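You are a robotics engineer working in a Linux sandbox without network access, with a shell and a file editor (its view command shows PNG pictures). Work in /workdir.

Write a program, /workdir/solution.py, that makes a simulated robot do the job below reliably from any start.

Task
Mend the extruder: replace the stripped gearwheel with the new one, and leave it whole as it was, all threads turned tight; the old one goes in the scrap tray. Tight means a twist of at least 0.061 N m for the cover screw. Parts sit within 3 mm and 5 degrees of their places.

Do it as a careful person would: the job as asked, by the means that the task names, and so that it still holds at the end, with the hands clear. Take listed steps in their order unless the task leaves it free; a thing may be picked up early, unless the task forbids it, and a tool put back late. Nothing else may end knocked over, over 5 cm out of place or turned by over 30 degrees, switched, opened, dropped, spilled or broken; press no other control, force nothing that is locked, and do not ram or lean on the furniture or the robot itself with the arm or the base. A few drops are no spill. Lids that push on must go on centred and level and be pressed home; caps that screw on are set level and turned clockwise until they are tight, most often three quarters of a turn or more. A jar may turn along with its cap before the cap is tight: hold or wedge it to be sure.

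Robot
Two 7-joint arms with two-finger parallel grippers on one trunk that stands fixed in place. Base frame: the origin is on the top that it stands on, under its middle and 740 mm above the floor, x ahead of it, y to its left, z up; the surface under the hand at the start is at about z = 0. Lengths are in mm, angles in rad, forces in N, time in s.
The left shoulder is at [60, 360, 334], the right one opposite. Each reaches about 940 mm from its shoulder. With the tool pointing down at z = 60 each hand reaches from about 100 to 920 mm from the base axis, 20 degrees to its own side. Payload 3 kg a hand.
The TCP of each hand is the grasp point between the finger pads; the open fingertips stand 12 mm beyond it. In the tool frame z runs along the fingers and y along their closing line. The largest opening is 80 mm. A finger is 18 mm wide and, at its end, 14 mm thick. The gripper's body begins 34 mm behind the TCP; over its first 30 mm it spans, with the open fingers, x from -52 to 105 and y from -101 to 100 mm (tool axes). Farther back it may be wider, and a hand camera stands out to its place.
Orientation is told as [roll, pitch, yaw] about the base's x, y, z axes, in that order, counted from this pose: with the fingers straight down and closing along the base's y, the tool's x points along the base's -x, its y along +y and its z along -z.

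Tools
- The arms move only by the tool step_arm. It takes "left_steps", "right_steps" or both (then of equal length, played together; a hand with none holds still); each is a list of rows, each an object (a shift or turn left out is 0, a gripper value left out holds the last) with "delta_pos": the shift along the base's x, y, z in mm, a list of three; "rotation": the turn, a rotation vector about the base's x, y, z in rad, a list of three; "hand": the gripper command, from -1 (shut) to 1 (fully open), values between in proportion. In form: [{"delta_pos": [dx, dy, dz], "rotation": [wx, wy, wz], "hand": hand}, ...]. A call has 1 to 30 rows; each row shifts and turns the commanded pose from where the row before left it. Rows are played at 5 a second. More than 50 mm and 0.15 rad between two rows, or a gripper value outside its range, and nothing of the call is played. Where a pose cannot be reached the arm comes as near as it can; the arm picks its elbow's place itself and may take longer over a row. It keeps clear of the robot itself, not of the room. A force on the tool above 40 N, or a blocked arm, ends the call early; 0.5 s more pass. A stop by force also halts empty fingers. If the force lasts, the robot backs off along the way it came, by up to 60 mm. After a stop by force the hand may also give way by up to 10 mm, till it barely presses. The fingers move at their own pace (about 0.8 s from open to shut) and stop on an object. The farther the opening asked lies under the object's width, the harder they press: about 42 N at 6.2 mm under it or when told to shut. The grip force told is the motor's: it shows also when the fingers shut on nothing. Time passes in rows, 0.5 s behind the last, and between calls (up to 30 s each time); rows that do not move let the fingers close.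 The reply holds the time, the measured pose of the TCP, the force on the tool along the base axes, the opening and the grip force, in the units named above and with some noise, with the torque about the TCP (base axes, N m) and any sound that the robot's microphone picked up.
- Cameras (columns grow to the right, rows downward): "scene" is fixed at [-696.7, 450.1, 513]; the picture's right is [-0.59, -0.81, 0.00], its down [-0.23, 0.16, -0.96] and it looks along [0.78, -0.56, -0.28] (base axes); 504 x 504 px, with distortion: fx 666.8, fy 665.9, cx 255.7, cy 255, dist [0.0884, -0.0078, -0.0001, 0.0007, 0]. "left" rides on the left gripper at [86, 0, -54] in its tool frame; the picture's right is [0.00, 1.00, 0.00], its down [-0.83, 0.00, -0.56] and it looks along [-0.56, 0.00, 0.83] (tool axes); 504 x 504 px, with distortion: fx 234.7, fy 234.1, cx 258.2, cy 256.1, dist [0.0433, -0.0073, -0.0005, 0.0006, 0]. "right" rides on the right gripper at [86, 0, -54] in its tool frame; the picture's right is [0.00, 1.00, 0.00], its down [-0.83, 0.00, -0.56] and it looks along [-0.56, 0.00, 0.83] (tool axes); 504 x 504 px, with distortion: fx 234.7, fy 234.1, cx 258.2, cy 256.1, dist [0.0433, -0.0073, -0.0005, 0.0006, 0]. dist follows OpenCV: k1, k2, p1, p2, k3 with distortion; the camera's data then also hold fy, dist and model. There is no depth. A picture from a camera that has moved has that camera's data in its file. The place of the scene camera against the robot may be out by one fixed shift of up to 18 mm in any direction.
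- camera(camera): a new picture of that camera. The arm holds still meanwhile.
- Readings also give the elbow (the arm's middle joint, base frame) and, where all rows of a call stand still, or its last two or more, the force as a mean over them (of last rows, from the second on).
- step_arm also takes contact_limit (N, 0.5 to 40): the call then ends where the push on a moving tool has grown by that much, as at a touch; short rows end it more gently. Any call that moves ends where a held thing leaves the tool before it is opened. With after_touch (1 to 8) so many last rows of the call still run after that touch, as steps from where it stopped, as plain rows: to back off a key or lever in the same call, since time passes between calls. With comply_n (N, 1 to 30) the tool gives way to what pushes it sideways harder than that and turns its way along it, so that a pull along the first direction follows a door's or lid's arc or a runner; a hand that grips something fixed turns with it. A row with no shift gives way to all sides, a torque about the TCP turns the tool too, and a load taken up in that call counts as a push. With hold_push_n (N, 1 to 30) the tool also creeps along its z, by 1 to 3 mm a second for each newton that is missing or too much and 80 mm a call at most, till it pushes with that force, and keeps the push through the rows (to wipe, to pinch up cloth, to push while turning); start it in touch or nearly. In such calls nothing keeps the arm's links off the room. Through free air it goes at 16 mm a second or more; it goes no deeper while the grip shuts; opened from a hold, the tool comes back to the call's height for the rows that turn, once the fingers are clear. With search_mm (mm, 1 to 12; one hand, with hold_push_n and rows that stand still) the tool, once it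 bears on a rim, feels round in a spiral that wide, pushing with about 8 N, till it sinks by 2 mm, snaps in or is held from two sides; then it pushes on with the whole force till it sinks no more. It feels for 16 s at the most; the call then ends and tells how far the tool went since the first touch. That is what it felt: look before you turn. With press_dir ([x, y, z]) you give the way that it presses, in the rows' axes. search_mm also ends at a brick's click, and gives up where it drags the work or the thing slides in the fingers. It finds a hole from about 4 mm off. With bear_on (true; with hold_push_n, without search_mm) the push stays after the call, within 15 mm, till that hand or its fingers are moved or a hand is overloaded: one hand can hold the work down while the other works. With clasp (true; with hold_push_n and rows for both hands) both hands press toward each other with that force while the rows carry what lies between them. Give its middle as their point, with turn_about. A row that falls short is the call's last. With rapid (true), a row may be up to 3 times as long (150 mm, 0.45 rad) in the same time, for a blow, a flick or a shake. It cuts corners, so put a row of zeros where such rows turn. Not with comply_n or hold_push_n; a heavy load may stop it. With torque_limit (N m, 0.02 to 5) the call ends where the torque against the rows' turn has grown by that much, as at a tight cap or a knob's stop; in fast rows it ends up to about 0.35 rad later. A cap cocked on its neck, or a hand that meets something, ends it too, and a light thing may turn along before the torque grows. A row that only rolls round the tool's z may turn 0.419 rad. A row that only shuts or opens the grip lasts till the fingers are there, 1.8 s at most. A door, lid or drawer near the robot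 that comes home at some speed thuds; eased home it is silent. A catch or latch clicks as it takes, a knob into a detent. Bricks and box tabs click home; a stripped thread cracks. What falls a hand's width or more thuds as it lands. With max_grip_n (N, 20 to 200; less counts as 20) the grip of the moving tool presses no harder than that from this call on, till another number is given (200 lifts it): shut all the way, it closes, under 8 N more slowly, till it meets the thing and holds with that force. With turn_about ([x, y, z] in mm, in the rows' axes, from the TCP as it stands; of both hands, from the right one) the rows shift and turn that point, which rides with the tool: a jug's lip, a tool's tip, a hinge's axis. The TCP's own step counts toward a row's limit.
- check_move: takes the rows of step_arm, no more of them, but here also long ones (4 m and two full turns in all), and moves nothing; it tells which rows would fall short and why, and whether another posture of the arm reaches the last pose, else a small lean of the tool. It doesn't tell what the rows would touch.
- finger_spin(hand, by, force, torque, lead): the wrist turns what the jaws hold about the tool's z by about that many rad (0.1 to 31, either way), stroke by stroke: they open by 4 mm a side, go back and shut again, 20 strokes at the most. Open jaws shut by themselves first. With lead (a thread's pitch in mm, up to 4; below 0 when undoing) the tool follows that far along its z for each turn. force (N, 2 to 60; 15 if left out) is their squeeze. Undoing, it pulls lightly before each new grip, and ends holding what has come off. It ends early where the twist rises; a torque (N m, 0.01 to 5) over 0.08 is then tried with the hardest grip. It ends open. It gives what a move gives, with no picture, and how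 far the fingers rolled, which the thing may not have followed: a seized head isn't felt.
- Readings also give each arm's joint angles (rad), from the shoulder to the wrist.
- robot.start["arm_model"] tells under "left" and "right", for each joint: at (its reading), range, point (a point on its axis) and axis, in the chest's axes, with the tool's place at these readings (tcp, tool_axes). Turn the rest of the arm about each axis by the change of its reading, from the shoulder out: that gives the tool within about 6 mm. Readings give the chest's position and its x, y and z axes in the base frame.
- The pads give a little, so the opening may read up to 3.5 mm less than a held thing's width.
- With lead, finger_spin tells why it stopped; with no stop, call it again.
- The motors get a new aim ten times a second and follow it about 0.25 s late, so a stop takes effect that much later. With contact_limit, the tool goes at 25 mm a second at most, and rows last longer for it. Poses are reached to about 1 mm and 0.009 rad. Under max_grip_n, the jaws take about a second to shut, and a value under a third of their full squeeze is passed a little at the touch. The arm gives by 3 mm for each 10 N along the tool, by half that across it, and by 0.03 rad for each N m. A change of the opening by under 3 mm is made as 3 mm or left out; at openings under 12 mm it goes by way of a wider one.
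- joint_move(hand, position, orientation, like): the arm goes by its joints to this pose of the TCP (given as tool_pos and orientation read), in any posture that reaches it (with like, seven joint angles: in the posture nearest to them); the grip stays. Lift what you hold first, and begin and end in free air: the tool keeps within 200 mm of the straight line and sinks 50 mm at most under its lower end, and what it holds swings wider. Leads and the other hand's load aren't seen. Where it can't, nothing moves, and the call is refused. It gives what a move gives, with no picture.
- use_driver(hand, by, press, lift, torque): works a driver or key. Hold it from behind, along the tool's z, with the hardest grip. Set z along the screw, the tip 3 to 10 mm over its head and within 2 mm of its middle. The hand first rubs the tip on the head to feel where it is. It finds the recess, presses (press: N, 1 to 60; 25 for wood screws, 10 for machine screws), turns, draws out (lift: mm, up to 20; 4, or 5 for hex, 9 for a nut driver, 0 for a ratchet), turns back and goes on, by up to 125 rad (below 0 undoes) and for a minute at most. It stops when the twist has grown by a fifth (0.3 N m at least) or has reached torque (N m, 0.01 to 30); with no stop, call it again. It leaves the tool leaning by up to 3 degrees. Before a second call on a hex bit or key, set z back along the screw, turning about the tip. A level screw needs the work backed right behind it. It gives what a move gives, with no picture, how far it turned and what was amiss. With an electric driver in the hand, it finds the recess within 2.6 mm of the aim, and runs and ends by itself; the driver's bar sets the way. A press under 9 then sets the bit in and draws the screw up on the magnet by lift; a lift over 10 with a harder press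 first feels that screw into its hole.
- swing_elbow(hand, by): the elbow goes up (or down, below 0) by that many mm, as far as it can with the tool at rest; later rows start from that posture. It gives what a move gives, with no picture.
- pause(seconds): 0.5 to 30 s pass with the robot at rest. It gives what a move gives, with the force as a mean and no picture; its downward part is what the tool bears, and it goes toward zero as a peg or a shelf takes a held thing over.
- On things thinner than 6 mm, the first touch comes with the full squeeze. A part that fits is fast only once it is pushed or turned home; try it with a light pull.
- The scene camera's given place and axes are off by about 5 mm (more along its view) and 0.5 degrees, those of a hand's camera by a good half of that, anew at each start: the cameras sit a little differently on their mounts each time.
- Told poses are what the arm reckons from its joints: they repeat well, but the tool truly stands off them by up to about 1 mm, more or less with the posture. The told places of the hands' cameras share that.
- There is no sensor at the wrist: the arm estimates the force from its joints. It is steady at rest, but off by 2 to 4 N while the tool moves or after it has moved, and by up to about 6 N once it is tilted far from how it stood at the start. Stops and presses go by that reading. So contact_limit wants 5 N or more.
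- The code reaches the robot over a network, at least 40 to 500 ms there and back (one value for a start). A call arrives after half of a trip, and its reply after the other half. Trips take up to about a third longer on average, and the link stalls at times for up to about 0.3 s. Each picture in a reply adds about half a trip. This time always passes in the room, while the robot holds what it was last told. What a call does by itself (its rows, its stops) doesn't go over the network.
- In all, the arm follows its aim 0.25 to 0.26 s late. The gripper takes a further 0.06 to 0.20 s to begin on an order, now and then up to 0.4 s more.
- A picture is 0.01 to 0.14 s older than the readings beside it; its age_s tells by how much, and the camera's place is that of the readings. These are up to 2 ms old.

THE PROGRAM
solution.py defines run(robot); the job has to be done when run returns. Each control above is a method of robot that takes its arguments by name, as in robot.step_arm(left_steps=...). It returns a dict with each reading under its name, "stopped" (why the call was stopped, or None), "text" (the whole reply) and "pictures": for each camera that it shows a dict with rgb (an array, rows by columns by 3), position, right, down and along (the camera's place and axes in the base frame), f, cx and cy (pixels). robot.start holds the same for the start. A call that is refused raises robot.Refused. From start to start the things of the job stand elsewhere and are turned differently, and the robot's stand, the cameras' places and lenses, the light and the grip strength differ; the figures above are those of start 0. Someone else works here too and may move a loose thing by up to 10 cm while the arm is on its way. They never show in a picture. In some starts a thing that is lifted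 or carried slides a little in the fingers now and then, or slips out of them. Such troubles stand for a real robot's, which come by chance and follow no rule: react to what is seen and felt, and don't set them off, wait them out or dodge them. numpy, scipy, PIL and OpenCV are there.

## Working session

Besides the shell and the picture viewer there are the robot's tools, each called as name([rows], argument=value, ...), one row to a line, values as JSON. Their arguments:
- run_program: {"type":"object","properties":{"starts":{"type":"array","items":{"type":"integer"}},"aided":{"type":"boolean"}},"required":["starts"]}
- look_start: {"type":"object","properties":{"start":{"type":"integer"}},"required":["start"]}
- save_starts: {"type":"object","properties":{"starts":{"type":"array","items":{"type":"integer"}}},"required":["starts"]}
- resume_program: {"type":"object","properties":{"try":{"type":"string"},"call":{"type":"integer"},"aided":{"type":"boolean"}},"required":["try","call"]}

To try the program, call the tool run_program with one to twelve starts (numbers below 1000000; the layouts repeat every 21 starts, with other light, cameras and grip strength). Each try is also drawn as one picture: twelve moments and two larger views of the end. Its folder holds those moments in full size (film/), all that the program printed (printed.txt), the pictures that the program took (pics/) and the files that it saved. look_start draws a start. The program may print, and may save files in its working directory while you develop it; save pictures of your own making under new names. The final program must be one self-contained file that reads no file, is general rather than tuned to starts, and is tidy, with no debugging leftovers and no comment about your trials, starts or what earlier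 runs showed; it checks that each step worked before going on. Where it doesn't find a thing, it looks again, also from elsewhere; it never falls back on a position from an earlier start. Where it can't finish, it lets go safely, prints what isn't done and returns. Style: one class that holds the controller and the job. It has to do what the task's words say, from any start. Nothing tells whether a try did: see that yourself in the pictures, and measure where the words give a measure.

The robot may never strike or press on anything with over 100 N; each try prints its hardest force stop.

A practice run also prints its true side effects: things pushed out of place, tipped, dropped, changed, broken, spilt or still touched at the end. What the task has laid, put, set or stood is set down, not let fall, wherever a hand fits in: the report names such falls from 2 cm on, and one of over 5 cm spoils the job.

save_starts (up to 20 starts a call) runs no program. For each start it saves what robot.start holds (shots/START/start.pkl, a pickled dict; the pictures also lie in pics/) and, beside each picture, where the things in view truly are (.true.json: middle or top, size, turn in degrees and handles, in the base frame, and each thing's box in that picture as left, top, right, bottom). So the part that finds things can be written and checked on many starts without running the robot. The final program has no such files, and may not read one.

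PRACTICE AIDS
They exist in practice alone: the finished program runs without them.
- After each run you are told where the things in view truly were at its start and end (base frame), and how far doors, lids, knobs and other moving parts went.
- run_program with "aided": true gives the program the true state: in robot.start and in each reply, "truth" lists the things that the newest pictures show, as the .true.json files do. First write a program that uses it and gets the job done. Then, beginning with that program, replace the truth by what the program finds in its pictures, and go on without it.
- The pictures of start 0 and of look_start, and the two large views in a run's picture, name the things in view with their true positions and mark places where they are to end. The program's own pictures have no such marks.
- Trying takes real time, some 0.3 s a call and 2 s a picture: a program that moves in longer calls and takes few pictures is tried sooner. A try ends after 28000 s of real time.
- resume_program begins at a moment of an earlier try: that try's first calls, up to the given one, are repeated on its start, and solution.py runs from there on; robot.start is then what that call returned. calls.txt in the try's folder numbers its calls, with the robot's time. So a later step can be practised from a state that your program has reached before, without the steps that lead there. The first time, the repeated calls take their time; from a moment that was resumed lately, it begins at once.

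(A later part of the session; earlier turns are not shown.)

```bash
cd /workdir; ls; ls src; wc -l src/*.py dev.py; ls runs | tail -8
```

```text
__pycache__
build.sh
cov.py
dev.py
e1.py
e10.py
e11.py
e12.py
e12.tmp
e13.py
e14.py
e15.py
e16.py
e17.py
e18.py
e19.py
e2.py
e20.py
e3.py
e4.py
e5.py
e6.py
e7.py
e8.py
e9.py
hand.py
kin.py
lib0.py
lib1.py
man.py
mk.sh
mont.py
off.py
old
pics
plot.py
runs
shots
solution.py
src
start0
tab.py
tmp
head.py
init.py
job.py
motion.py
plan.py
shapes.py
survey.py
util.py
vision.py
   33 src/head.py
   21 src/init.py
  359 src/job.py
   75 src/motion.py
  164 src/plan.py
   74 src/shapes.py
   74 src/survey.py
   89 src/util.py
  109 src/vision.py
   72 dev.py
 1070 total
023_start33
023_start39
024_start6
025_start6
026_start1
026_start21
026_start23
026_start6
```

```bash
cd /workdir; cat src/head.py src/util.py src/shapes.py src/init.py src/motion.py
```

```text
"""Mend the extruder: swap its stripped gearwheel for the new one.

The left hand does the work and its camera does the looking; the right arm is parked aside.
The two cover screws are turned with the fingers and stay in the cover while it is off.

Lengths are in mm and angles in rad. A hand pose is (x, y, z, yaw, tilt): the fingers close
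along a level line, and tilt is the lean about that line. A thing's place is (origin, axes).
"""
import re

import cv2
import numpy as np
from scipy.optimize import least_squares, minimize
from scipy.spatial.transform import Rotation

UP = np.array([0.0, 0.0, 1.0])
FINGERS_DOWN = np.diag([-1.0, 1.0, -1.0])
POSE_SCALE = np.array([1, 1, 1, 130, 200])  # about how far the hand's parts go for a unit of each

# The robot. Boxes are x, y and z ranges in the tool frame; a finger's y counts from its pad.
LEFT_SHOULDER = np.array([60.0, 360.0, 334.0])
RIGHT_BASE = np.array([60.0, -360.0, 0.0])
CAMERA_PLACE, CAMERA_AXIS = np.array([86.0, 0.0, -54.0]), np.array([-0.56, 0.0, 0.83])
HAND_BOXES = [(-25, 25, -102, 102, -70, -34), (-31, 31, -104, 104, -115, -70), (-53, -28, -18, 18, -81, -42),
              (72, 108, -17, 17, -82, -45), (28, 72, -6, 6, -95, -62)]
FINGER_BOXES = [(-9, 9, 0, 14, -4, 12), (-11, 11, 6, 22, -18, -4), (-12, 12, 10, 27, -34, -18)]
# Balls (x, y, z, radius) by which the arms keep apart; those from WRIST_BALLS on are the wrist.
HAND_BALLS = np.array([(0, y, z, 20) for y in (-82, -41, 41, 82) for z in (-57, -92)]
                      + [(93, 0, -65, 15), (7, 0, -57, 58), (4, 46, -125, 44), (0, 0, -140, 48),
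                         (0, 0, -185, 48), (0, 0, -234, 48)], float)
WRIST_BALLS = 10
OPEN_AIR = np.array([270.0, -60.0, 260.0])
SHOULDER_ANGLES = [0.4, 0.0, 0.8, -0.4, 1.2]


def wrap(angle):
    return (angle + np.pi) % (2 * np.pi) - np.pi


def length(vectors):
    return np.sqrt((np.asarray(vectors) ** 2).sum(-1))


def unit(vectors):
    return vectors / np.maximum(length(vectors), 1e-9)[..., None]


def grid(*ranges):
    return np.stack(np.meshgrid(*ranges, indexing="ij"), -1).reshape(-1, len(ranges))


def turned(yaw, tilt=0.0):
    """The axes of a frame that is leant about its y, then turned about the vertical."""
    c, s, ct, st = np.broadcast_arrays(np.cos(yaw), np.sin(yaw), np.cos(tilt), np.sin(tilt))
    return np.stack([c * ct, -s, c * st, s * ct, c, s * st, -st, 0 * c, ct], -1).reshape(*c.shape, 3, 3)


def heading(axes):
    return np.arctan2(axes[1, 0], axes[0, 0])


def tool_frame(pose):
    return turned(pose[..., 3], pose[..., 4]) @ FINGERS_DOWN


def raised(pose, height):
    return pose + np.array([0, 0, height, 0, 0])


def between(start, end, spacing):
    """Hand poses along the straight line, without its start."""
    count = int(length((end - start) * POSE_SCALE) / spacing) + 1
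    return start + (end - start) * np.arange(1, count + 1)[:, None] / count


def box_surface(box, spacing):
    points = grid(*[np.linspace(a, b, int(np.ceil((b - a) / spacing)) + 1) for a, b in np.reshape(box, (3, 2))])
    return points[((points == points.min(0)) | (points == points.max(0))).any(1)]


def box_distance(points, half):
    beyond = np.abs(points) - half
    return length(np.maximum(beyond, 0)) + np.minimum(beyond.max(-1), 0)


def segment_distance(points, start, end):
    along = np.clip((points - start) @ (end - start) / length(end - start) ** 2, 0, 1)
    return length(points - start - along[..., None] * (end - start))


def sample(image, pixels):
    """The image's values at a two-dimensional array of pixel places; zero outside it."""
    return cv2.remap(image, np.clip(pixels, -9, 2000).astype(np.float32), None, cv2.INTER_LINEAR)


def blurred(image, sigma):
    return cv2.GaussianBlur(np.float32(image), (0, 0), sigma)


def tint(image, colour):
    """How strongly each pixel leans to the colour, whatever its brightness."""
    image = blurred(image, 0.8)
    return image @ np.float32(colour) / (image.mean(2) + 10)


def mean_where(maps, shown):
    return (maps * shown).sum(0) / np.maximum(shown.sum(0), 1)


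def hand_poses(points, yaws, tilts):
    """Hand poses, with each yaw brought into the range in which the wrist works."""
    return np.c_[points, (yaws + 5.5) % (2 * np.pi) - 5.5, tilts + 0 * yaws]


def finger_depth(tilt):
    """How far the fingers' lowest corner lies under the TCP."""
    return 12 * np.cos(tilt) + 9 * np.abs(np.sin(tilt))


def require(condition, trouble):
    if not condition:
        raise RuntimeError(trouble)


ALL_ROUND, FAR_SIDE, FLANKS = (-2, 2), (-2, 0.05), (-0.2, 0.2)  # how much an edge may face the camera


def outline(centre, half, radius, colour, shows=ALL_ROUND, part=0, spacing=1.5):
    """Edge points of a level, rounded rectangle whose inside has more of the colour than its outside.

    A row holds a point, its outward normal, the colour, the part it moves with, and where it shows.
    """
    a, b = half[0] - radius, half[1] - radius
    count = int(1.6 * radius / spacing) + 1
    rows = []
    for quarter, (x, y) in enumerate([(a, b), (-a, b), (-a, -b), (a, -b)]):
        arc = (quarter + np.arange(0.5, count) / count) * np.pi / 2
        rows += [(x + radius * np.cos(t), y + radius * np.sin(t), np.cos(t), np.sin(t)) for t in arc]
    for side in (-1, 1):
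        rows += [(x, side * half[1], 0, side) for x in np.arange(spacing / 2 - a, a, spacing)]
        rows += [(side * half[0], y, side, 0) for y in np.arange(spacing / 2 - b, b, spacing)]
    return np.array([(x + centre[0], y + centre[1], centre[2], u, v, 0, *colour, part, *shows) for x, y, u, v in rows])


def ring(centre, radius, colour, shows=ALL_ROUND, part=0):
    return outline(centre, (radius, radius), radius, colour, shows, part, spacing=1.0)


# Colours, as weights of red, green and blue.
GREEN, RED, BLUE, BRASS = np.array([[-0.5, 1, -0.5], [1, -0.5, -0.5], [-0.5, -0.5, 1], [1, -0.3, -0.7]])
BRIGHT = np.ones(3) / 3

# The extruder and its cover share a frame: x along them, from the pinion to the gearwheel, and the
# origin in the middle of the cover's top when it is on.
COVER_TOP = 78.3
SCREWS = np.array([[-27.0, 0, 5], [27.0, 0, 5]])  # the tops of the tight screws
BUSH = np.array([5.0, 0, -25.3])
COVER = np.vstack([outline((0, 0, 0), (35, 20), 7, GREEN, FAR_SIDE), ring((5, 0, 0), 4.2, -GREEN),
                   ring(SCREWS[0], 4.1, -GREEN, part=1), ring(SCREWS[1], 4.1, -GREEN, part=2)])
OPEN_EXTRUDER = np.vstack([outline((0, 0, -26.3), (35, 22), 6, GREEN, FAR_SIDE)]
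                          + [ring((x, 0, -5), radius, colour) for x in (-27, 27)
                             for radius, colour in ((4, BRASS), (2.2, -BRASS))])
EMPTY_BUSH = np.vstack([ring(BUSH, 7, BRASS), ring(BUSH, 4.2, -BRASS)])
TRAY_TOP = 26.0
TRAY = outline((0, 0, 0), (50, 42.5), 10, RED, FAR_SIDE, spacing=3)
DRIVER_TOP = 149.0
DRIVER = np.vstack([ring((0, 0, z), 12.2, RED, FLANKS) for z in range(-60, -8, 6)]
                   + [ring((0, 0, 0), 8.3, -RED, (0.3, 2))])

# How far a guess at a place may be off: shift, turn, and the lifts of the two screws.
FLAT = np.array([8, 8, 0, 0, 0, 0.2, 0, 0])
MOUNT_SLACK = np.array([3, 3, 3, 0.006, 0.006, 0.006])

# The part of the bench that is searched, as a map with cells of 2 mm.
BENCH = grid(np.arange(-80.0, 520, 2), np.arange(-720.0, 220, 2)).reshape(300, 470, 2)


def peaks(score, least, count):
    """The places of the highest, well separated values on a map of the bench."""
    score, found = score.copy(), []
    while len(found) < count and score.max() > least:
        found.append(BENCH.reshape(-1, 2)[score.argmax()])
        score[length(BENCH - found[-1]) < 22] = -np.inf
    return found


def on_map(bench_map, points):
    return sample(np.float32(bench_map), (points[..., :2] - BENCH[0, 0])[..., ::-1] / 2)


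OVERVIEWS = [(290, -60, 380, 0, 0.45), (300, -300, 345, 0, 0.35), (260, -180, 380, -3.1, 0.35)]
MORE_OVERVIEWS = [(290, -370, 350, -1.6, 0.0), (330, 40, 380, -0.8, 0.3)]
PITCH, SCREW_TRAVEL, SCREW_GRIP, SCREW_OPENING = 0.8, 4.4, 9.0, 16
ON_COVER = ["cover", "screws", "body", "post 0", "post 1", "shaft"]
COVER_BOX, COVER_LEGS = (-35, 35, -20, 20, -15.3, 5), 15.3
GEAR_BOX, GEAR_OPENING = (-11, 11, -11, 11, 0, 31), 37


class ExtruderRepair:
    def __init__(self, robot):
        self.robot = robot
        self.state = robot.start
        self.random = np.random.default_rng(0)
        self.aim = np.zeros(5)
        self.aim, self.aim_frame = self.measured(), self.measured_frame()
        self.opening = 80.0
        self.load = np.zeros((0, 3))  # points on what the hand holds, in the tool frame
        self.obstacles = {}  # name: (centre, axes, half sizes, rounding)
        self.refused = []  # hand poses that the arm would not take
        self.body_points = np.vstack([box_surface(box, 12) for box in HAND_BOXES])
        self.finger_points = np.vstack([box_surface(box, 9) for box in FINGER_BOXES])
        self.balance = None  # gains that take the colour cast out of the pictures
        self.mount = np.zeros(6)  # the camera's shift and turn from where it is told to be
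        self.held = None  # the place of what the hand holds, in the tool frame
        self.held_width = 0.0
        self.overviews = []
        self.extruder = self.tray = self.cover = None

    # ------------------------------------------------------------------ the arms

    def call(self, name, **arguments):
        reply = getattr(self.robot, name)(**arguments)
        if "left_tool_pos" in reply:
            self.state = reply
        return reply

    @property
    def width(self):
        return self.state["left_gripper_width"]

    def measured(self):
        """The hand's pose as read, with the yaw counted on from the commanded one."""
        _, tilt, yaw = self.state["left_orientation"]
        return np.array([*self.state["left_tool_pos"], self.aim[3] + wrap(yaw - self.aim[3]), tilt])

    def measured_frame(self):
        return Rotation.from_euler("xyz", self.state["left_orientation"]).as_matrix() @ FINGERS_DOWN

    def rows(self, poses):
        """One row for each pose, from the commanded one on, and the poses as they will be commanded."""
        rows, aims = [], []
        pose, frame = self.aim, self.aim_frame
        for wanted in poses:
            shift = np.round(wanted[:3] - pose[:3], 1)  # the arm takes tenths of a mm
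            turn = Rotation.from_matrix(tool_frame(wanted) @ frame.T).as_rotvec()
            pose, frame = np.r_[pose[:3] + shift, wanted[3:]], tool_frame(wanted)
            rows.append({"delta_pos": shift.tolist(), "rotation": turn.tolist()})
            aims.append(pose)
        return rows, np.array(aims)

    def play(self, poses, **options):
        """Go through the poses, a row each. Returns None, or why the move ended early."""
        for first in range(0, len(poses), 30):
            rows, aims = self.rows(poses[first:first + 30])
            reply = self.call("step_arm", left_steps=rows, **options)
            why = reply["stopped"] or next((key for key in reply if "out of reach" in key), None)
            if why is None:
                self.aim, self.aim_frame = aims[-1], tool_frame(aims[-1])
                continue
            line = np.vstack([between(a, b, 0.1) for a, b in zip([self.aim, *aims], aims)])
            off = line - self.measured()
            off[:, 3] = wrap(off[:, 3])
            self.aim = line[length(off * POSE_SCALE).argmin()]
            self.aim_frame = tool_frame(self.aim)
            if "row's line" not in why:
                self.aim, self.aim_frame = self.measured(), self.measured_frame()
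            return why
        return None

    def move(self, goal, step=15, **options):
        """Go straight to the pose."""
        return self.play(between(self.aim, goal, step), **options)

    def grip(self, opening):
        self.call("step_arm", left_steps=[{"hand": opening / 40 - 1}])
        self.opening = opening or self.width + 2
        return self.width

    def park_right_arm(self, shoulder):
        """Stretch the right arm out to its side, high up, with its first joint at this angle."""
        model = self.robot.start["arm_model"]["right"]
        joints = [shoulder, -0.3, -1.57 - shoulder, 1.6, 0.0, 1.4, -0.8]
        tcp, axes = np.array(model["tcp"]), np.array(model["tool_axes"]).T
        for i in reversed(range(7)):
            turn = Rotation.from_rotvec(unit(np.array(model["axis"][i])) * (joints[i] - model["at"][i])).as_matrix()
            tcp, axes = model["point"][i] + turn @ (tcp - model["point"][i]), turn @ axes
        try:
            self.call("joint_move", hand="right", position=(tcp + self.robot.start["chest position"]).tolist(),
                      orientation=Rotation.from_matrix(axes @ FINGERS_DOWN).as_euler("xyz").tolist(), like=joints)
        except self.robot.Refused:
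            return False
        return True
```

```bash
cd /workdir; cat src/plan.py src/vision.py src/survey.py
```

```text
    # ------------------------------------------------------------------ keeping clear

    @staticmethod
    def arm_balls(poses):
        """Balls round the hand and wrist at each pose, and how much reach and wrist turn is left there."""
        frames = tool_frame(poses)
        along = frames[:, :, 2]
        span = poses[:, :3] - 207 * along - LEFT_SHOULDER
        elbow = 0.44 * span + np.sqrt(np.maximum(326 ** 2 - (0.44 * (length(span) - 80)) ** 2, 3600))[:, None] * UP
        inward = elbow - span
        inward = unit(inward - (inward * along).sum(1)[:, None] * along)
        wrist = LEFT_SHOULDER + span + 88 * inward
        across = 32 * np.cross(along, inward)
        balls = np.concatenate([HAND_BALLS[:, :3] @ frames.transpose(0, 2, 1) + poses[:, None, :3],
                                (wrist + across)[:, None], (wrist - across)[:, None]], 1)
        roll = np.arctan2((inward * frames[:, :, 1]).sum(1), (inward * frames[:, :, 0]).sum(1))
        upright_roll = poses[:, 3] - np.arctan2(span[:, 1], span[:, 0])
        roll = upright_roll + wrap(roll - upright_roll)
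        spare = np.minimum(718 - length(wrist - LEFT_SHOULDER), 100 * np.minimum(1.9 - roll, roll + 3.6))
        return balls, np.r_[HAND_BALLS[:, 3], 61, 61], spare

    def robot_clearance(self, poses, shoulders=None):
        """For each pose, the gap from the arm to the rest of the robot and to its own limits."""
        balls, radii, gap = self.arm_balls(poses)
        top = RIGHT_BASE + 334 * UP
        lobes = [turned(angle)[:, 1] for angle in shoulders or self.state["right_joint angles"][:1]]
        shoulder = [(segment_distance(balls, top + 62 * lobe, top - 79 * lobe) - 70 - radii).min(1) for lobe in lobes]
        base = (segment_distance(balls, RIGHT_BASE, RIGHT_BASE + 107 * UP) - 101 - radii).min(1)
        pole = (segment_distance(balls, 0 * UP, 900 * UP) - 45 - radii).min(1)
        refusals = [length((poses - pose) * POSE_SCALE) - 10 for pose in self.refused]
        return np.min([gap, np.max(shoulder, 0), base, pole, *refusals], 0)

    def clearance(self, poses, close_to=None, shoulders=None):
        """For each pose, the least gap round the arm, up to 30 mm.

        With close_to, the hand is at its work: what it holds does not count, and the fingers may come
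        as close as they like to the bench and to the obstacles named.
        """
        poses = np.atleast_2d(poses)
        fingers = self.finger_points + [0, self.opening / 2, 0]
        points = np.vstack([self.body_points, fingers, fingers * [1, -1, 1], self.load[:None if close_to is None else 0]])
        points = np.float32(points @ tool_frame(poses).transpose(0, 2, 1) + poses[:, None, :3])
        body = points[:, :len(self.body_points)]
        gap = np.min([self.robot_clearance(poses, shoulders), body[..., 2].min(1) - 4,
                      points[..., 2].min(1) + (0 if close_to is None else 30)], 0).clip(max=30)
        balls, radii, _ = self.arm_balls(poses)
        for name, (centre, axes, half, rounding) in self.obstacles.items():
            gaps = box_distance((balls - centre) @ axes, half) - rounding - radii
            gap = np.minimum(gap, gaps[:, WRIST_BALLS:].min(1))
            near = (gaps.min(1) < gap + 60) & (gap > -5)
            local = ((body if name in (close_to or ()) else points)[near] - np.float32(centre)) @ np.float32(axes)
            gap[near] = np.minimum(gap[near], box_distance(local, np.float32(half)).min(1) - rounding)
        return gap

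    def route(self, goal):
        """Corners of a clear way from the hand to the goal, or None."""
        ends = np.array([self.aim, goal])
        at_ends = self.clearance(ends)

        def clear(start, end):
            poses = between(start, end, 7)
            wanted = np.minimum(0.8 * at_ends, at_ends) - 0.5 + 0.06 * length((poses[:, None] - ends) * POSE_SCALE)
            wanted = wanted.min(1).clip(max=14)
            return all((self.clearance(poses[i::4]) >= wanted[i::4]).all() for i in range(min(4, len(poses))))

        if clear(*ends):
            return [goal]
        for height in np.arange(ends[:, 2].max(), 280, 25):
            path = [self.aim, *(np.r_[end[:2], height, end[3:]] for end in ends), goal]
            if all(clear(a, b) for a, b in zip(path, path[1:])):
                return path[1:]
        # Otherwise two trees of clear moves grow from the ends till they meet. A branch lists its poses from the root.
        low, high = [0, -520, 60, -5.0, ends[:, 4].min() - 0.3], [420, 50, 380, 0.5, ends[:, 4].max() + 0.3]
        trees = [[[self.aim]], [[goal]]]
        for attempt in range(2500):
            tree, other = trees[attempt % 2], trees[1 - attempt % 2]
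            target = self.random.uniform(low, high)
            if attempt % 8 < 4:
                target = raised(tree[self.random.integers(len(tree))][-1], 15) + self.random.normal(0, 15, 5) / POSE_SCALE
            branch = min(tree, key=lambda poses: length((poses[-1] - target) * POSE_SCALE))
            target = between(branch[-1], target, 60)[0]
            if not clear(branch[-1], target):
                continue
            tree.append(branch + [target])
            twin = min(other, key=lambda poses: length((poses[-1] - target) * POSE_SCALE))
            if clear(target, twin[-1]):
                path = (tree[-1] + twin[::-1])[::-1 if attempt % 2 else 1]
                corners = [0]
                while corners[-1] < len(path) - 1:
                    at = corners[-1]
                    corners.append(next(i for i in range(len(path) - 1, at, -1) if i == at + 1 or clear(path[at], path[i])))
                return [path[i] for i in corners[1:]]
        return None

    def paced(self, corners):
        """Poses for the rows along a way: short rows where there is little room, and a rest at the end."""
        poses = []
        for start, end in zip([self.aim, *corners], corners):
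            fine = between(start, end, 3)
            longest = min(13, int(0.145 * len(fine) / max(length((end - start)[3:]), 1e-6)))
            strides = np.clip(self.clearance(fine) / 2, 2, longest).astype(int)
            at = -1
            while at < len(fine) - 1:
                at = min(at + strides[at + 1:at + 1 + longest].min(), len(fine) - 1)
                poses.append(fine[at])
        return poses + poses[-1:]

    def first_refused(self, poses):
        """The index of the first of these poses, taken in turn, that the arm would not get to, or None."""
        report = self.robot.check_move(left_steps=self.rows(poses)[0]).get("left hand would fall short")
        row = re.search(r"row (\d+)", report or "")
        return int(row.group(1)) - 1 if row else None

    def travel(self, goal, then=()):
        """Go to the goal round all obstacles, provided that the arm could go on through the poses in then."""
        self.turn_right_shoulder(np.array([goal, *then]))
        for _ in range(4):
            corners = self.route(goal) if self.clearance(goal)[0] > 0 else None
            if corners is None:
                return False
            path = np.array([self.aim, *corners, *then])
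            spacing = max(35, length(np.diff(path, axis=0) * POSE_SCALE).sum() / max(30 - len(path), 1))
            legs = [between(a, b, spacing) for a, b in zip(path, path[1:])]
            checked = np.vstack(legs)[:30]
            refused = self.first_refused(checked)
            if refused is not None:
                self.refused.append(checked[refused])
                if refused >= sum(len(leg) for leg in legs[:len(corners)]) - 1:
                    return False
                continue
            why = self.play(self.paced(corners))
            if why is None or "left the tool" in why:
                return why is None
            self.refused.append(between(self.aim, goal, 25)[0])
        return False

    def turn_right_shoulder(self, poses):
        """Turn the right arm's wide shoulder out of the way of the left arm at these poses."""
        def room(shoulders=None):
            return self.robot_clearance(poses, shoulders).clip(-5, 12).mean()

        best = max(SHOULDER_ANGLES, key=lambda angle: room([angle]))
        if room([best]) > room() + 0.7:
            if self.robot_clearance(self.aim[None], [best])[0] < 15 or not self.park_right_arm(best):
                corners = self.route(np.r_[OPEN_AIR, self.aim[3:]])
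                if corners and self.play(self.paced(corners)) is None:
                    self.park_right_arm(best)

    def approach(self, poses, costs, rise=0.0, close_to=None, room=np.inf):
        """Go to rise mm above the best of these poses that there is room for. Returns that pose, or None."""
        gaps = np.minimum(room, self.clearance(poses, close_to, SHOULDER_ANGLES))
        for height, near in ((rise / 2, close_to), (rise, None)) if rise else ():
            fit = gaps > 1.5
            gaps[fit] = np.minimum(gaps[fit], self.clearance(raised(poses[fit], height), near, SHOULDER_ANGLES))
        scores = np.where(gaps > 1.5, 6 * np.log(gaps.clip(1, 16)) - costs, -np.inf)
        for _ in range(8):
            best = poses[scores.argmax()]
            if scores.max() == -np.inf or self.lost_load():
                break
            if self.travel(raised(best, rise), [best] if rise else []):
                return best
            scores[length((poses - best) * POSE_SCALE) < 25] = -np.inf
        return None

    # ------------------------------------------------------------------ seeing

    def picture(self):
        picture = dict(self.robot.camera(camera="left")["pictures"]["left"])
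        picture["axes"] = np.array([picture["right"], picture["down"], picture["along"]])
        picture["hand"] = (np.array(self.state["left_tool_pos"]), self.measured_frame())
        picture["width"] = self.width
        self.develop(picture)
        return picture

    def develop(self, picture):
        """Add the colour-balanced image, and a mask of what the hand itself does not hide."""
        rgb = picture["rgb"].astype(np.float32)
        if self.balance is None:
            grey = rgb[(rgb.min(2) > 0.7 * rgb.max(2)) & (rgb.max(2) < 240)].mean(0)
            self.balance = grey.mean() / grey
        picture["image"] = rgb * self.balance
        picture["clear"] = np.ones(rgb.shape[:2], np.float32)
        tcp, frame = picture["hand"]
        for box in FINGER_BOXES + [(-25, 25, -40, 102, -50, -34)]:
            corners = grid(*np.reshape(box, (3, 2))) + [0, picture["width"] / 2, 0]
            for side in ([1, 1, 1], [1, -1, 1]):
                hull = cv2.convexHull(self.project(picture, corners * side @ frame.T + tcp).round().astype(np.int32))
                cv2.fillConvexPoly(picture["clear"], hull, 0)
        if len(self.load):
            hull = cv2.convexHull(self.project(picture, self.load @ frame.T + tcp).round().astype(np.int32))
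            picture["past load"] = cv2.fillConvexPoly(picture["clear"].copy(), hull, 0)
        picture["clear"] = cv2.erode(picture["clear"], np.ones((5, 5)), borderValue=0)

    def camera_place(self, picture, mount=None):
        """The camera's position and axes, corrected for how it sits on its mount."""
        mount = self.mount if mount is None else mount
        return picture["position"] + mount[:3] @ picture["axes"], cv2.Rodrigues(mount[3:].copy())[0] @ picture["axes"]

    def project(self, picture, points, mount=None):
        position, axes = self.camera_place(picture, mount)
        local = (points - position) @ axes.T
        depth = np.maximum(local[..., 2], 0.3 * length(local) + 1e-6)
        x, y = local[..., 0] / depth, local[..., 1] / depth
        k1, k2, p1, p2, k3 = picture.get("dist", np.zeros(5))
        r2 = np.minimum(x * x + y * y, 3)
        gain = 1 + r2 * (k1 + r2 * (k2 + r2 * k3))
        return np.stack([picture["cx"] + picture["f"] * (x * gain + 2 * p1 * x * y + p2 * (r2 + 2 * x * x)),
                         picture["cy"] + picture.get("fy", picture["f"]) * (y * gain + 2 * p2 * x * y + p1 * (r2 + 2 * y * y))], -1)

    def bench_maps(self, pictures, shade, height):
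        """What each picture shows on a level plane over the bench, and where it shows anything."""
        points = np.dstack([BENCH, np.full(BENCH.shape[:2], height)])
        pixels = [self.project(picture, points) for picture in pictures]
        return (np.array([sample(shade(picture["image"]), at) for picture, at in zip(pictures, pixels)]),
                np.array([sample(picture["clear"], at) > 0.9 for picture, at in zip(pictures, pixels)]))

    def find_edges(self, picture, edges, points, axes, reach):
        """Where each edge point shows, within reach pixels: the pixel, the normal in the picture, and a weight."""
        pixels, normals = self.project(picture, points), edges[:, 3:6] @ axes.T
        across = self.project(picture, points + 0.3 * normals) - pixels
        along = unit(self.project(picture, points + 0.3 * np.cross(normals, axes[:, 2])) - pixels)
        across = unit(across - (across * along).sum(1)[:, None] * along)
        steps = np.arange(-reach - 1, reach + 1.01, 0.5)
        line = pixels[:, None] + steps[:, None] * across[:, None]
        profile = sum(sample(picture["image"], line + side * along[:, None]) for side in (-0.8, 0, 0.8)) / 3
        profile = (profile * edges[:, None, 6:9]).sum(-1)
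        fall = np.maximum(profile[:, :-4] - profile[:, 4:], 0) * (sample(picture["clear"], line).min(1) > 0.5)[:, None]
        steps = steps[2:-2]
        peak = steps[(fall * np.exp(-0.5 * (steps / (1.2 * reach)) ** 2)).argmax(1)]
        near = (np.abs(steps - peak[:, None]) < 1.6) * fall
        near = np.maximum(near - 0.5 * near.max(1, keepdims=True), 0) + 1e-9
        found = pixels + across * ((near * steps).sum(1) / near.sum(1))[:, None]
        facing = (edges[:, 3:5] * unit((self.camera_place(picture)[0] - points) @ axes[:, :2])).sum(1)
        shown = (sample(picture["clear"], pixels[:, None])[:, 0] > 0.5) & (edges[:, 10] < facing) & (facing < edges[:, 11])
        return found, across, shown * np.clip((2 * near.max(1) - 4) / 10, 0, 1), shown

    def fit(self, pictures, edges, place, slack=FLAT, reach=8, lifts=(0.0, 0.0), calibrate=False):
        """Fit a shape's edges to the pictures, from a guess at its place.

        slack tells how far it may be off: a shift and a turn along its own axes, and the lifts of its two
        screws. Returns the place, the lifts, and for each picture the share of the edges that were seen.
        """
        slack = np.r_[slack, MOUNT_SLACK * calibrate]
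        mount = self.mount

        def posed(change):
            change = change * slack
            axes = place[1] @ cv2.Rodrigues(change[3:6].copy())[0]
            origin = place[0] + place[1] @ change[:3]
            lift = np.r_[0, lifts + change[6:8]][edges[:, 9].astype(int)]
            return (edges[:, :3] + lift[:, None] * UP) @ axes.T + origin, origin, axes, mount + change[8:]

        def misses(change):
            points, _, _, trial_mount = posed(change)
            return [((self.project(picture, points, trial_mount) - pixels) * across).sum(1)
                    for picture, (pixels, across, _, _) in zip(pictures, found)]

        change = np.zeros(len(slack))
        for pixels_off in [reach] * 2 + [r for r in (6, 4, 3) if r < reach] + [2, 2]:
            points, _, axes, self.mount = posed(change)
            found = [self.find_edges(picture, edges, points, axes, pixels_off) for picture in pictures]
            weights = np.concatenate([weight for _, _, weight, _ in found])
            for _ in range(3):
                miss = np.concatenate(misses(change))
                slopes = np.stack([(np.concatenate(misses(change + 1e-3 * step)) - miss) / 1e-3 if free else 0 * miss
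                                   for step, free in zip(np.eye(len(slack)), slack)], 1)
                weighed = slopes.T * weights / (1 + (miss / (0.25 * pixels_off)) ** 2)
                change = change - np.linalg.solve(weighed @ slopes + np.eye(len(slack)), weighed @ miss + change)
        _, origin, axes, self.mount = posed(change)
        seen = [((np.abs(miss) < 0.9) * weight).sum() / max(shown.sum(), 40)
                for miss, (_, _, weight, shown) in zip(misses(change), found)]
        return (origin, axes), lifts + (change * slack)[6:8], np.array(seen)

    # ------------------------------------------------------------------ finding things on the bench

    def search(self, pictures, edges, colour, height, size):
        """The place of the coloured, flat-topped thing of about that size whose edges fit best, or None."""
        maps, shown = self.bench_maps(pictures, lambda image: tint(image, colour), height)
        mask = ((maps > 0.2) | ~shown).all(0) & shown.any(0)
        best, best_seen = None, 0.45
        for contour in cv2.findContours(np.uint8(mask), cv2.RETR_EXTERNAL, cv2.CHAIN_APPROX_SIMPLE)[0]:
            corners = cv2.boxPoints(cv2.minAreaRect(BENCH[contour[:, 0, 1], contour[:, 0, 0]].astype(np.float32)))
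            long, short = sorted(np.diff(corners[:3], axis=0), key=length, reverse=True)
            if not (0.75 < length(long) / size[0] < 1.7 and 0.75 < length(short) / size[1] < 2):
                continue
            for yaw in np.arctan2(long[1], long[0]) + np.array([0, np.pi]):
                place, _, seen = self.fit(pictures, edges, (np.r_[corners.mean(0), height], turned(yaw)), reach=10)
                if np.sort(seen)[-2:].mean() > best_seen:
                    best, best_seen = place, np.sort(seen)[-2:].mean()
        return best

    def find_driver(self, pictures, colour):
        """The x and y of an upright driver with a handle of this colour, or None."""
        layers = []
        for height in (90, 105, 120, 135):
            maps, shown = self.bench_maps(pictures, lambda image: np.float32(tint(image, colour) > 0.55), height)
            narrow = np.array([blurred(layer, 2.5) - 0.8 * blurred(layer, 10) for layer in maps])
            layers.append(np.where(shown, narrow, 1).min(0) * (shown.sum(0) > 1))
        edges = DRIVER.copy()
        edges[:, 6:9] = np.sign(edges[:, 6:7]) * colour
        for guess in peaks(np.min(layers, 0) + np.mean(layers, 0), 0.5, 4):
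            place, _, seen = self.fit(pictures, edges, (np.r_[guess, DRIVER_TOP], np.eye(3)), [6, 6, 2, 0, 0, 0, 0, 0], 6)
            if np.sort(seen)[-2:].mean() > 0.5:
                return place[0][:2]
        return None

    def find_leaflet(self, pictures):
        """The middle and the heading of the long, white edge on which the leaflet stands, or None."""
        maps, shown = self.bench_maps(pictures, lambda image: np.log(image.min(2) + 10), 2.0)
        smooth = np.array([cv2.blur(layer, (3, 3)) for layer in maps])
        steps = np.clip(np.roll(smooth, -2, 1) - np.roll(smooth, 2, 1), -0.3, 0.3)
        steps = np.float32(mean_where(steps, np.roll(shown, -4, 1) & np.roll(shown, 4, 1)))
        whiter = np.clip(np.roll(smooth, -4, 1) - np.roll(smooth, 9, 1), -0.3, 0.3)
        steps += mean_where(whiter, np.roll(shown, -6, 1) & np.roll(shown, 11, 1))
        best, best_score = None, 0.2
        for yaw in np.arange(-0.6, 0.6, 0.01):
            points = BENCH[200, 220] + (BENCH[120:280] - BENCH[200, 220]) @ turned(yaw)[:2, :2].T
            score = cv2.blur(sample(steps, (points - BENCH[0, 0])[..., ::-1] / 2), (210, 1), borderType=cv2.BORDER_CONSTANT)
            if score.max() > best_score:
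                best, best_score = (points.reshape(-1, 2)[score.argmax()], yaw), score.max()
        return best

    def roundness(self, pictures):
        """A map of how much each spot of the bench looks like the middle of a gearwheel."""
        score = np.zeros(BENCH.shape[:2])
        for height in (15.0, 23.0):
            maps, shown = self.bench_maps(pictures, lambda image: np.log(image.mean(2) + 15), height)
            offsets = grid(np.arange(-9, 10), np.arange(-9, 10)).reshape(19, 19, 2)
            rim = np.exp(-0.5 * ((length(offsets) - 6.3) / 0.8) ** 2)
            twice = np.exp(2j * np.arctan2(offsets[..., 0], offsets[..., 1])) * rim / rim.sum()
            rounds = []
            for layer in maps:
                slope = cv2.Sobel(layer, -1, 1, 0) + 1j * cv2.Sobel(layer, -1, 0, 1)
                lines = slope ** 2 / (np.abs(slope) ** 2 + 0.3 ** 2)
                rounds.append(cv2.filter2D(lines.real, -1, twice.real) + cv2.filter2D(lines.imag, -1, twice.imag))
            inside = np.array([blurred(mask, 4) > 0.97 for mask in shown])
            score = np.maximum(score, (np.array(rounds) * inside).sum(0) / (inside.sum(0) + 0.5))
        return score

    def bare_bench(self, pictures):
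        """A map of how far each spot is from the nearest edge or colour, in mm."""
        shades, shown = self.bench_maps(pictures, lambda image: np.log(blurred(image.mean(2), 1) + 15), 1.0)
        slopes = np.array([np.hypot(cv2.Sobel(layer, -1, 1, 0), cv2.Sobel(layer, -1, 0, 1)) for layer in shades])
        colours, _ = self.bench_maps(pictures, lambda image: np.ptp(blurred(image, 1), axis=2) / (image.mean(2) + 15), 1.0)
        bare = ((slopes < 0.2) & (colours < 0.25) & shown).sum(0) >= np.maximum(shown.sum(0) - 1, 2)
        return 2 * cv2.distanceTransform(np.uint8(cv2.medianBlur(np.uint8(bare), 3)), cv2.DIST_L2, 3)
```

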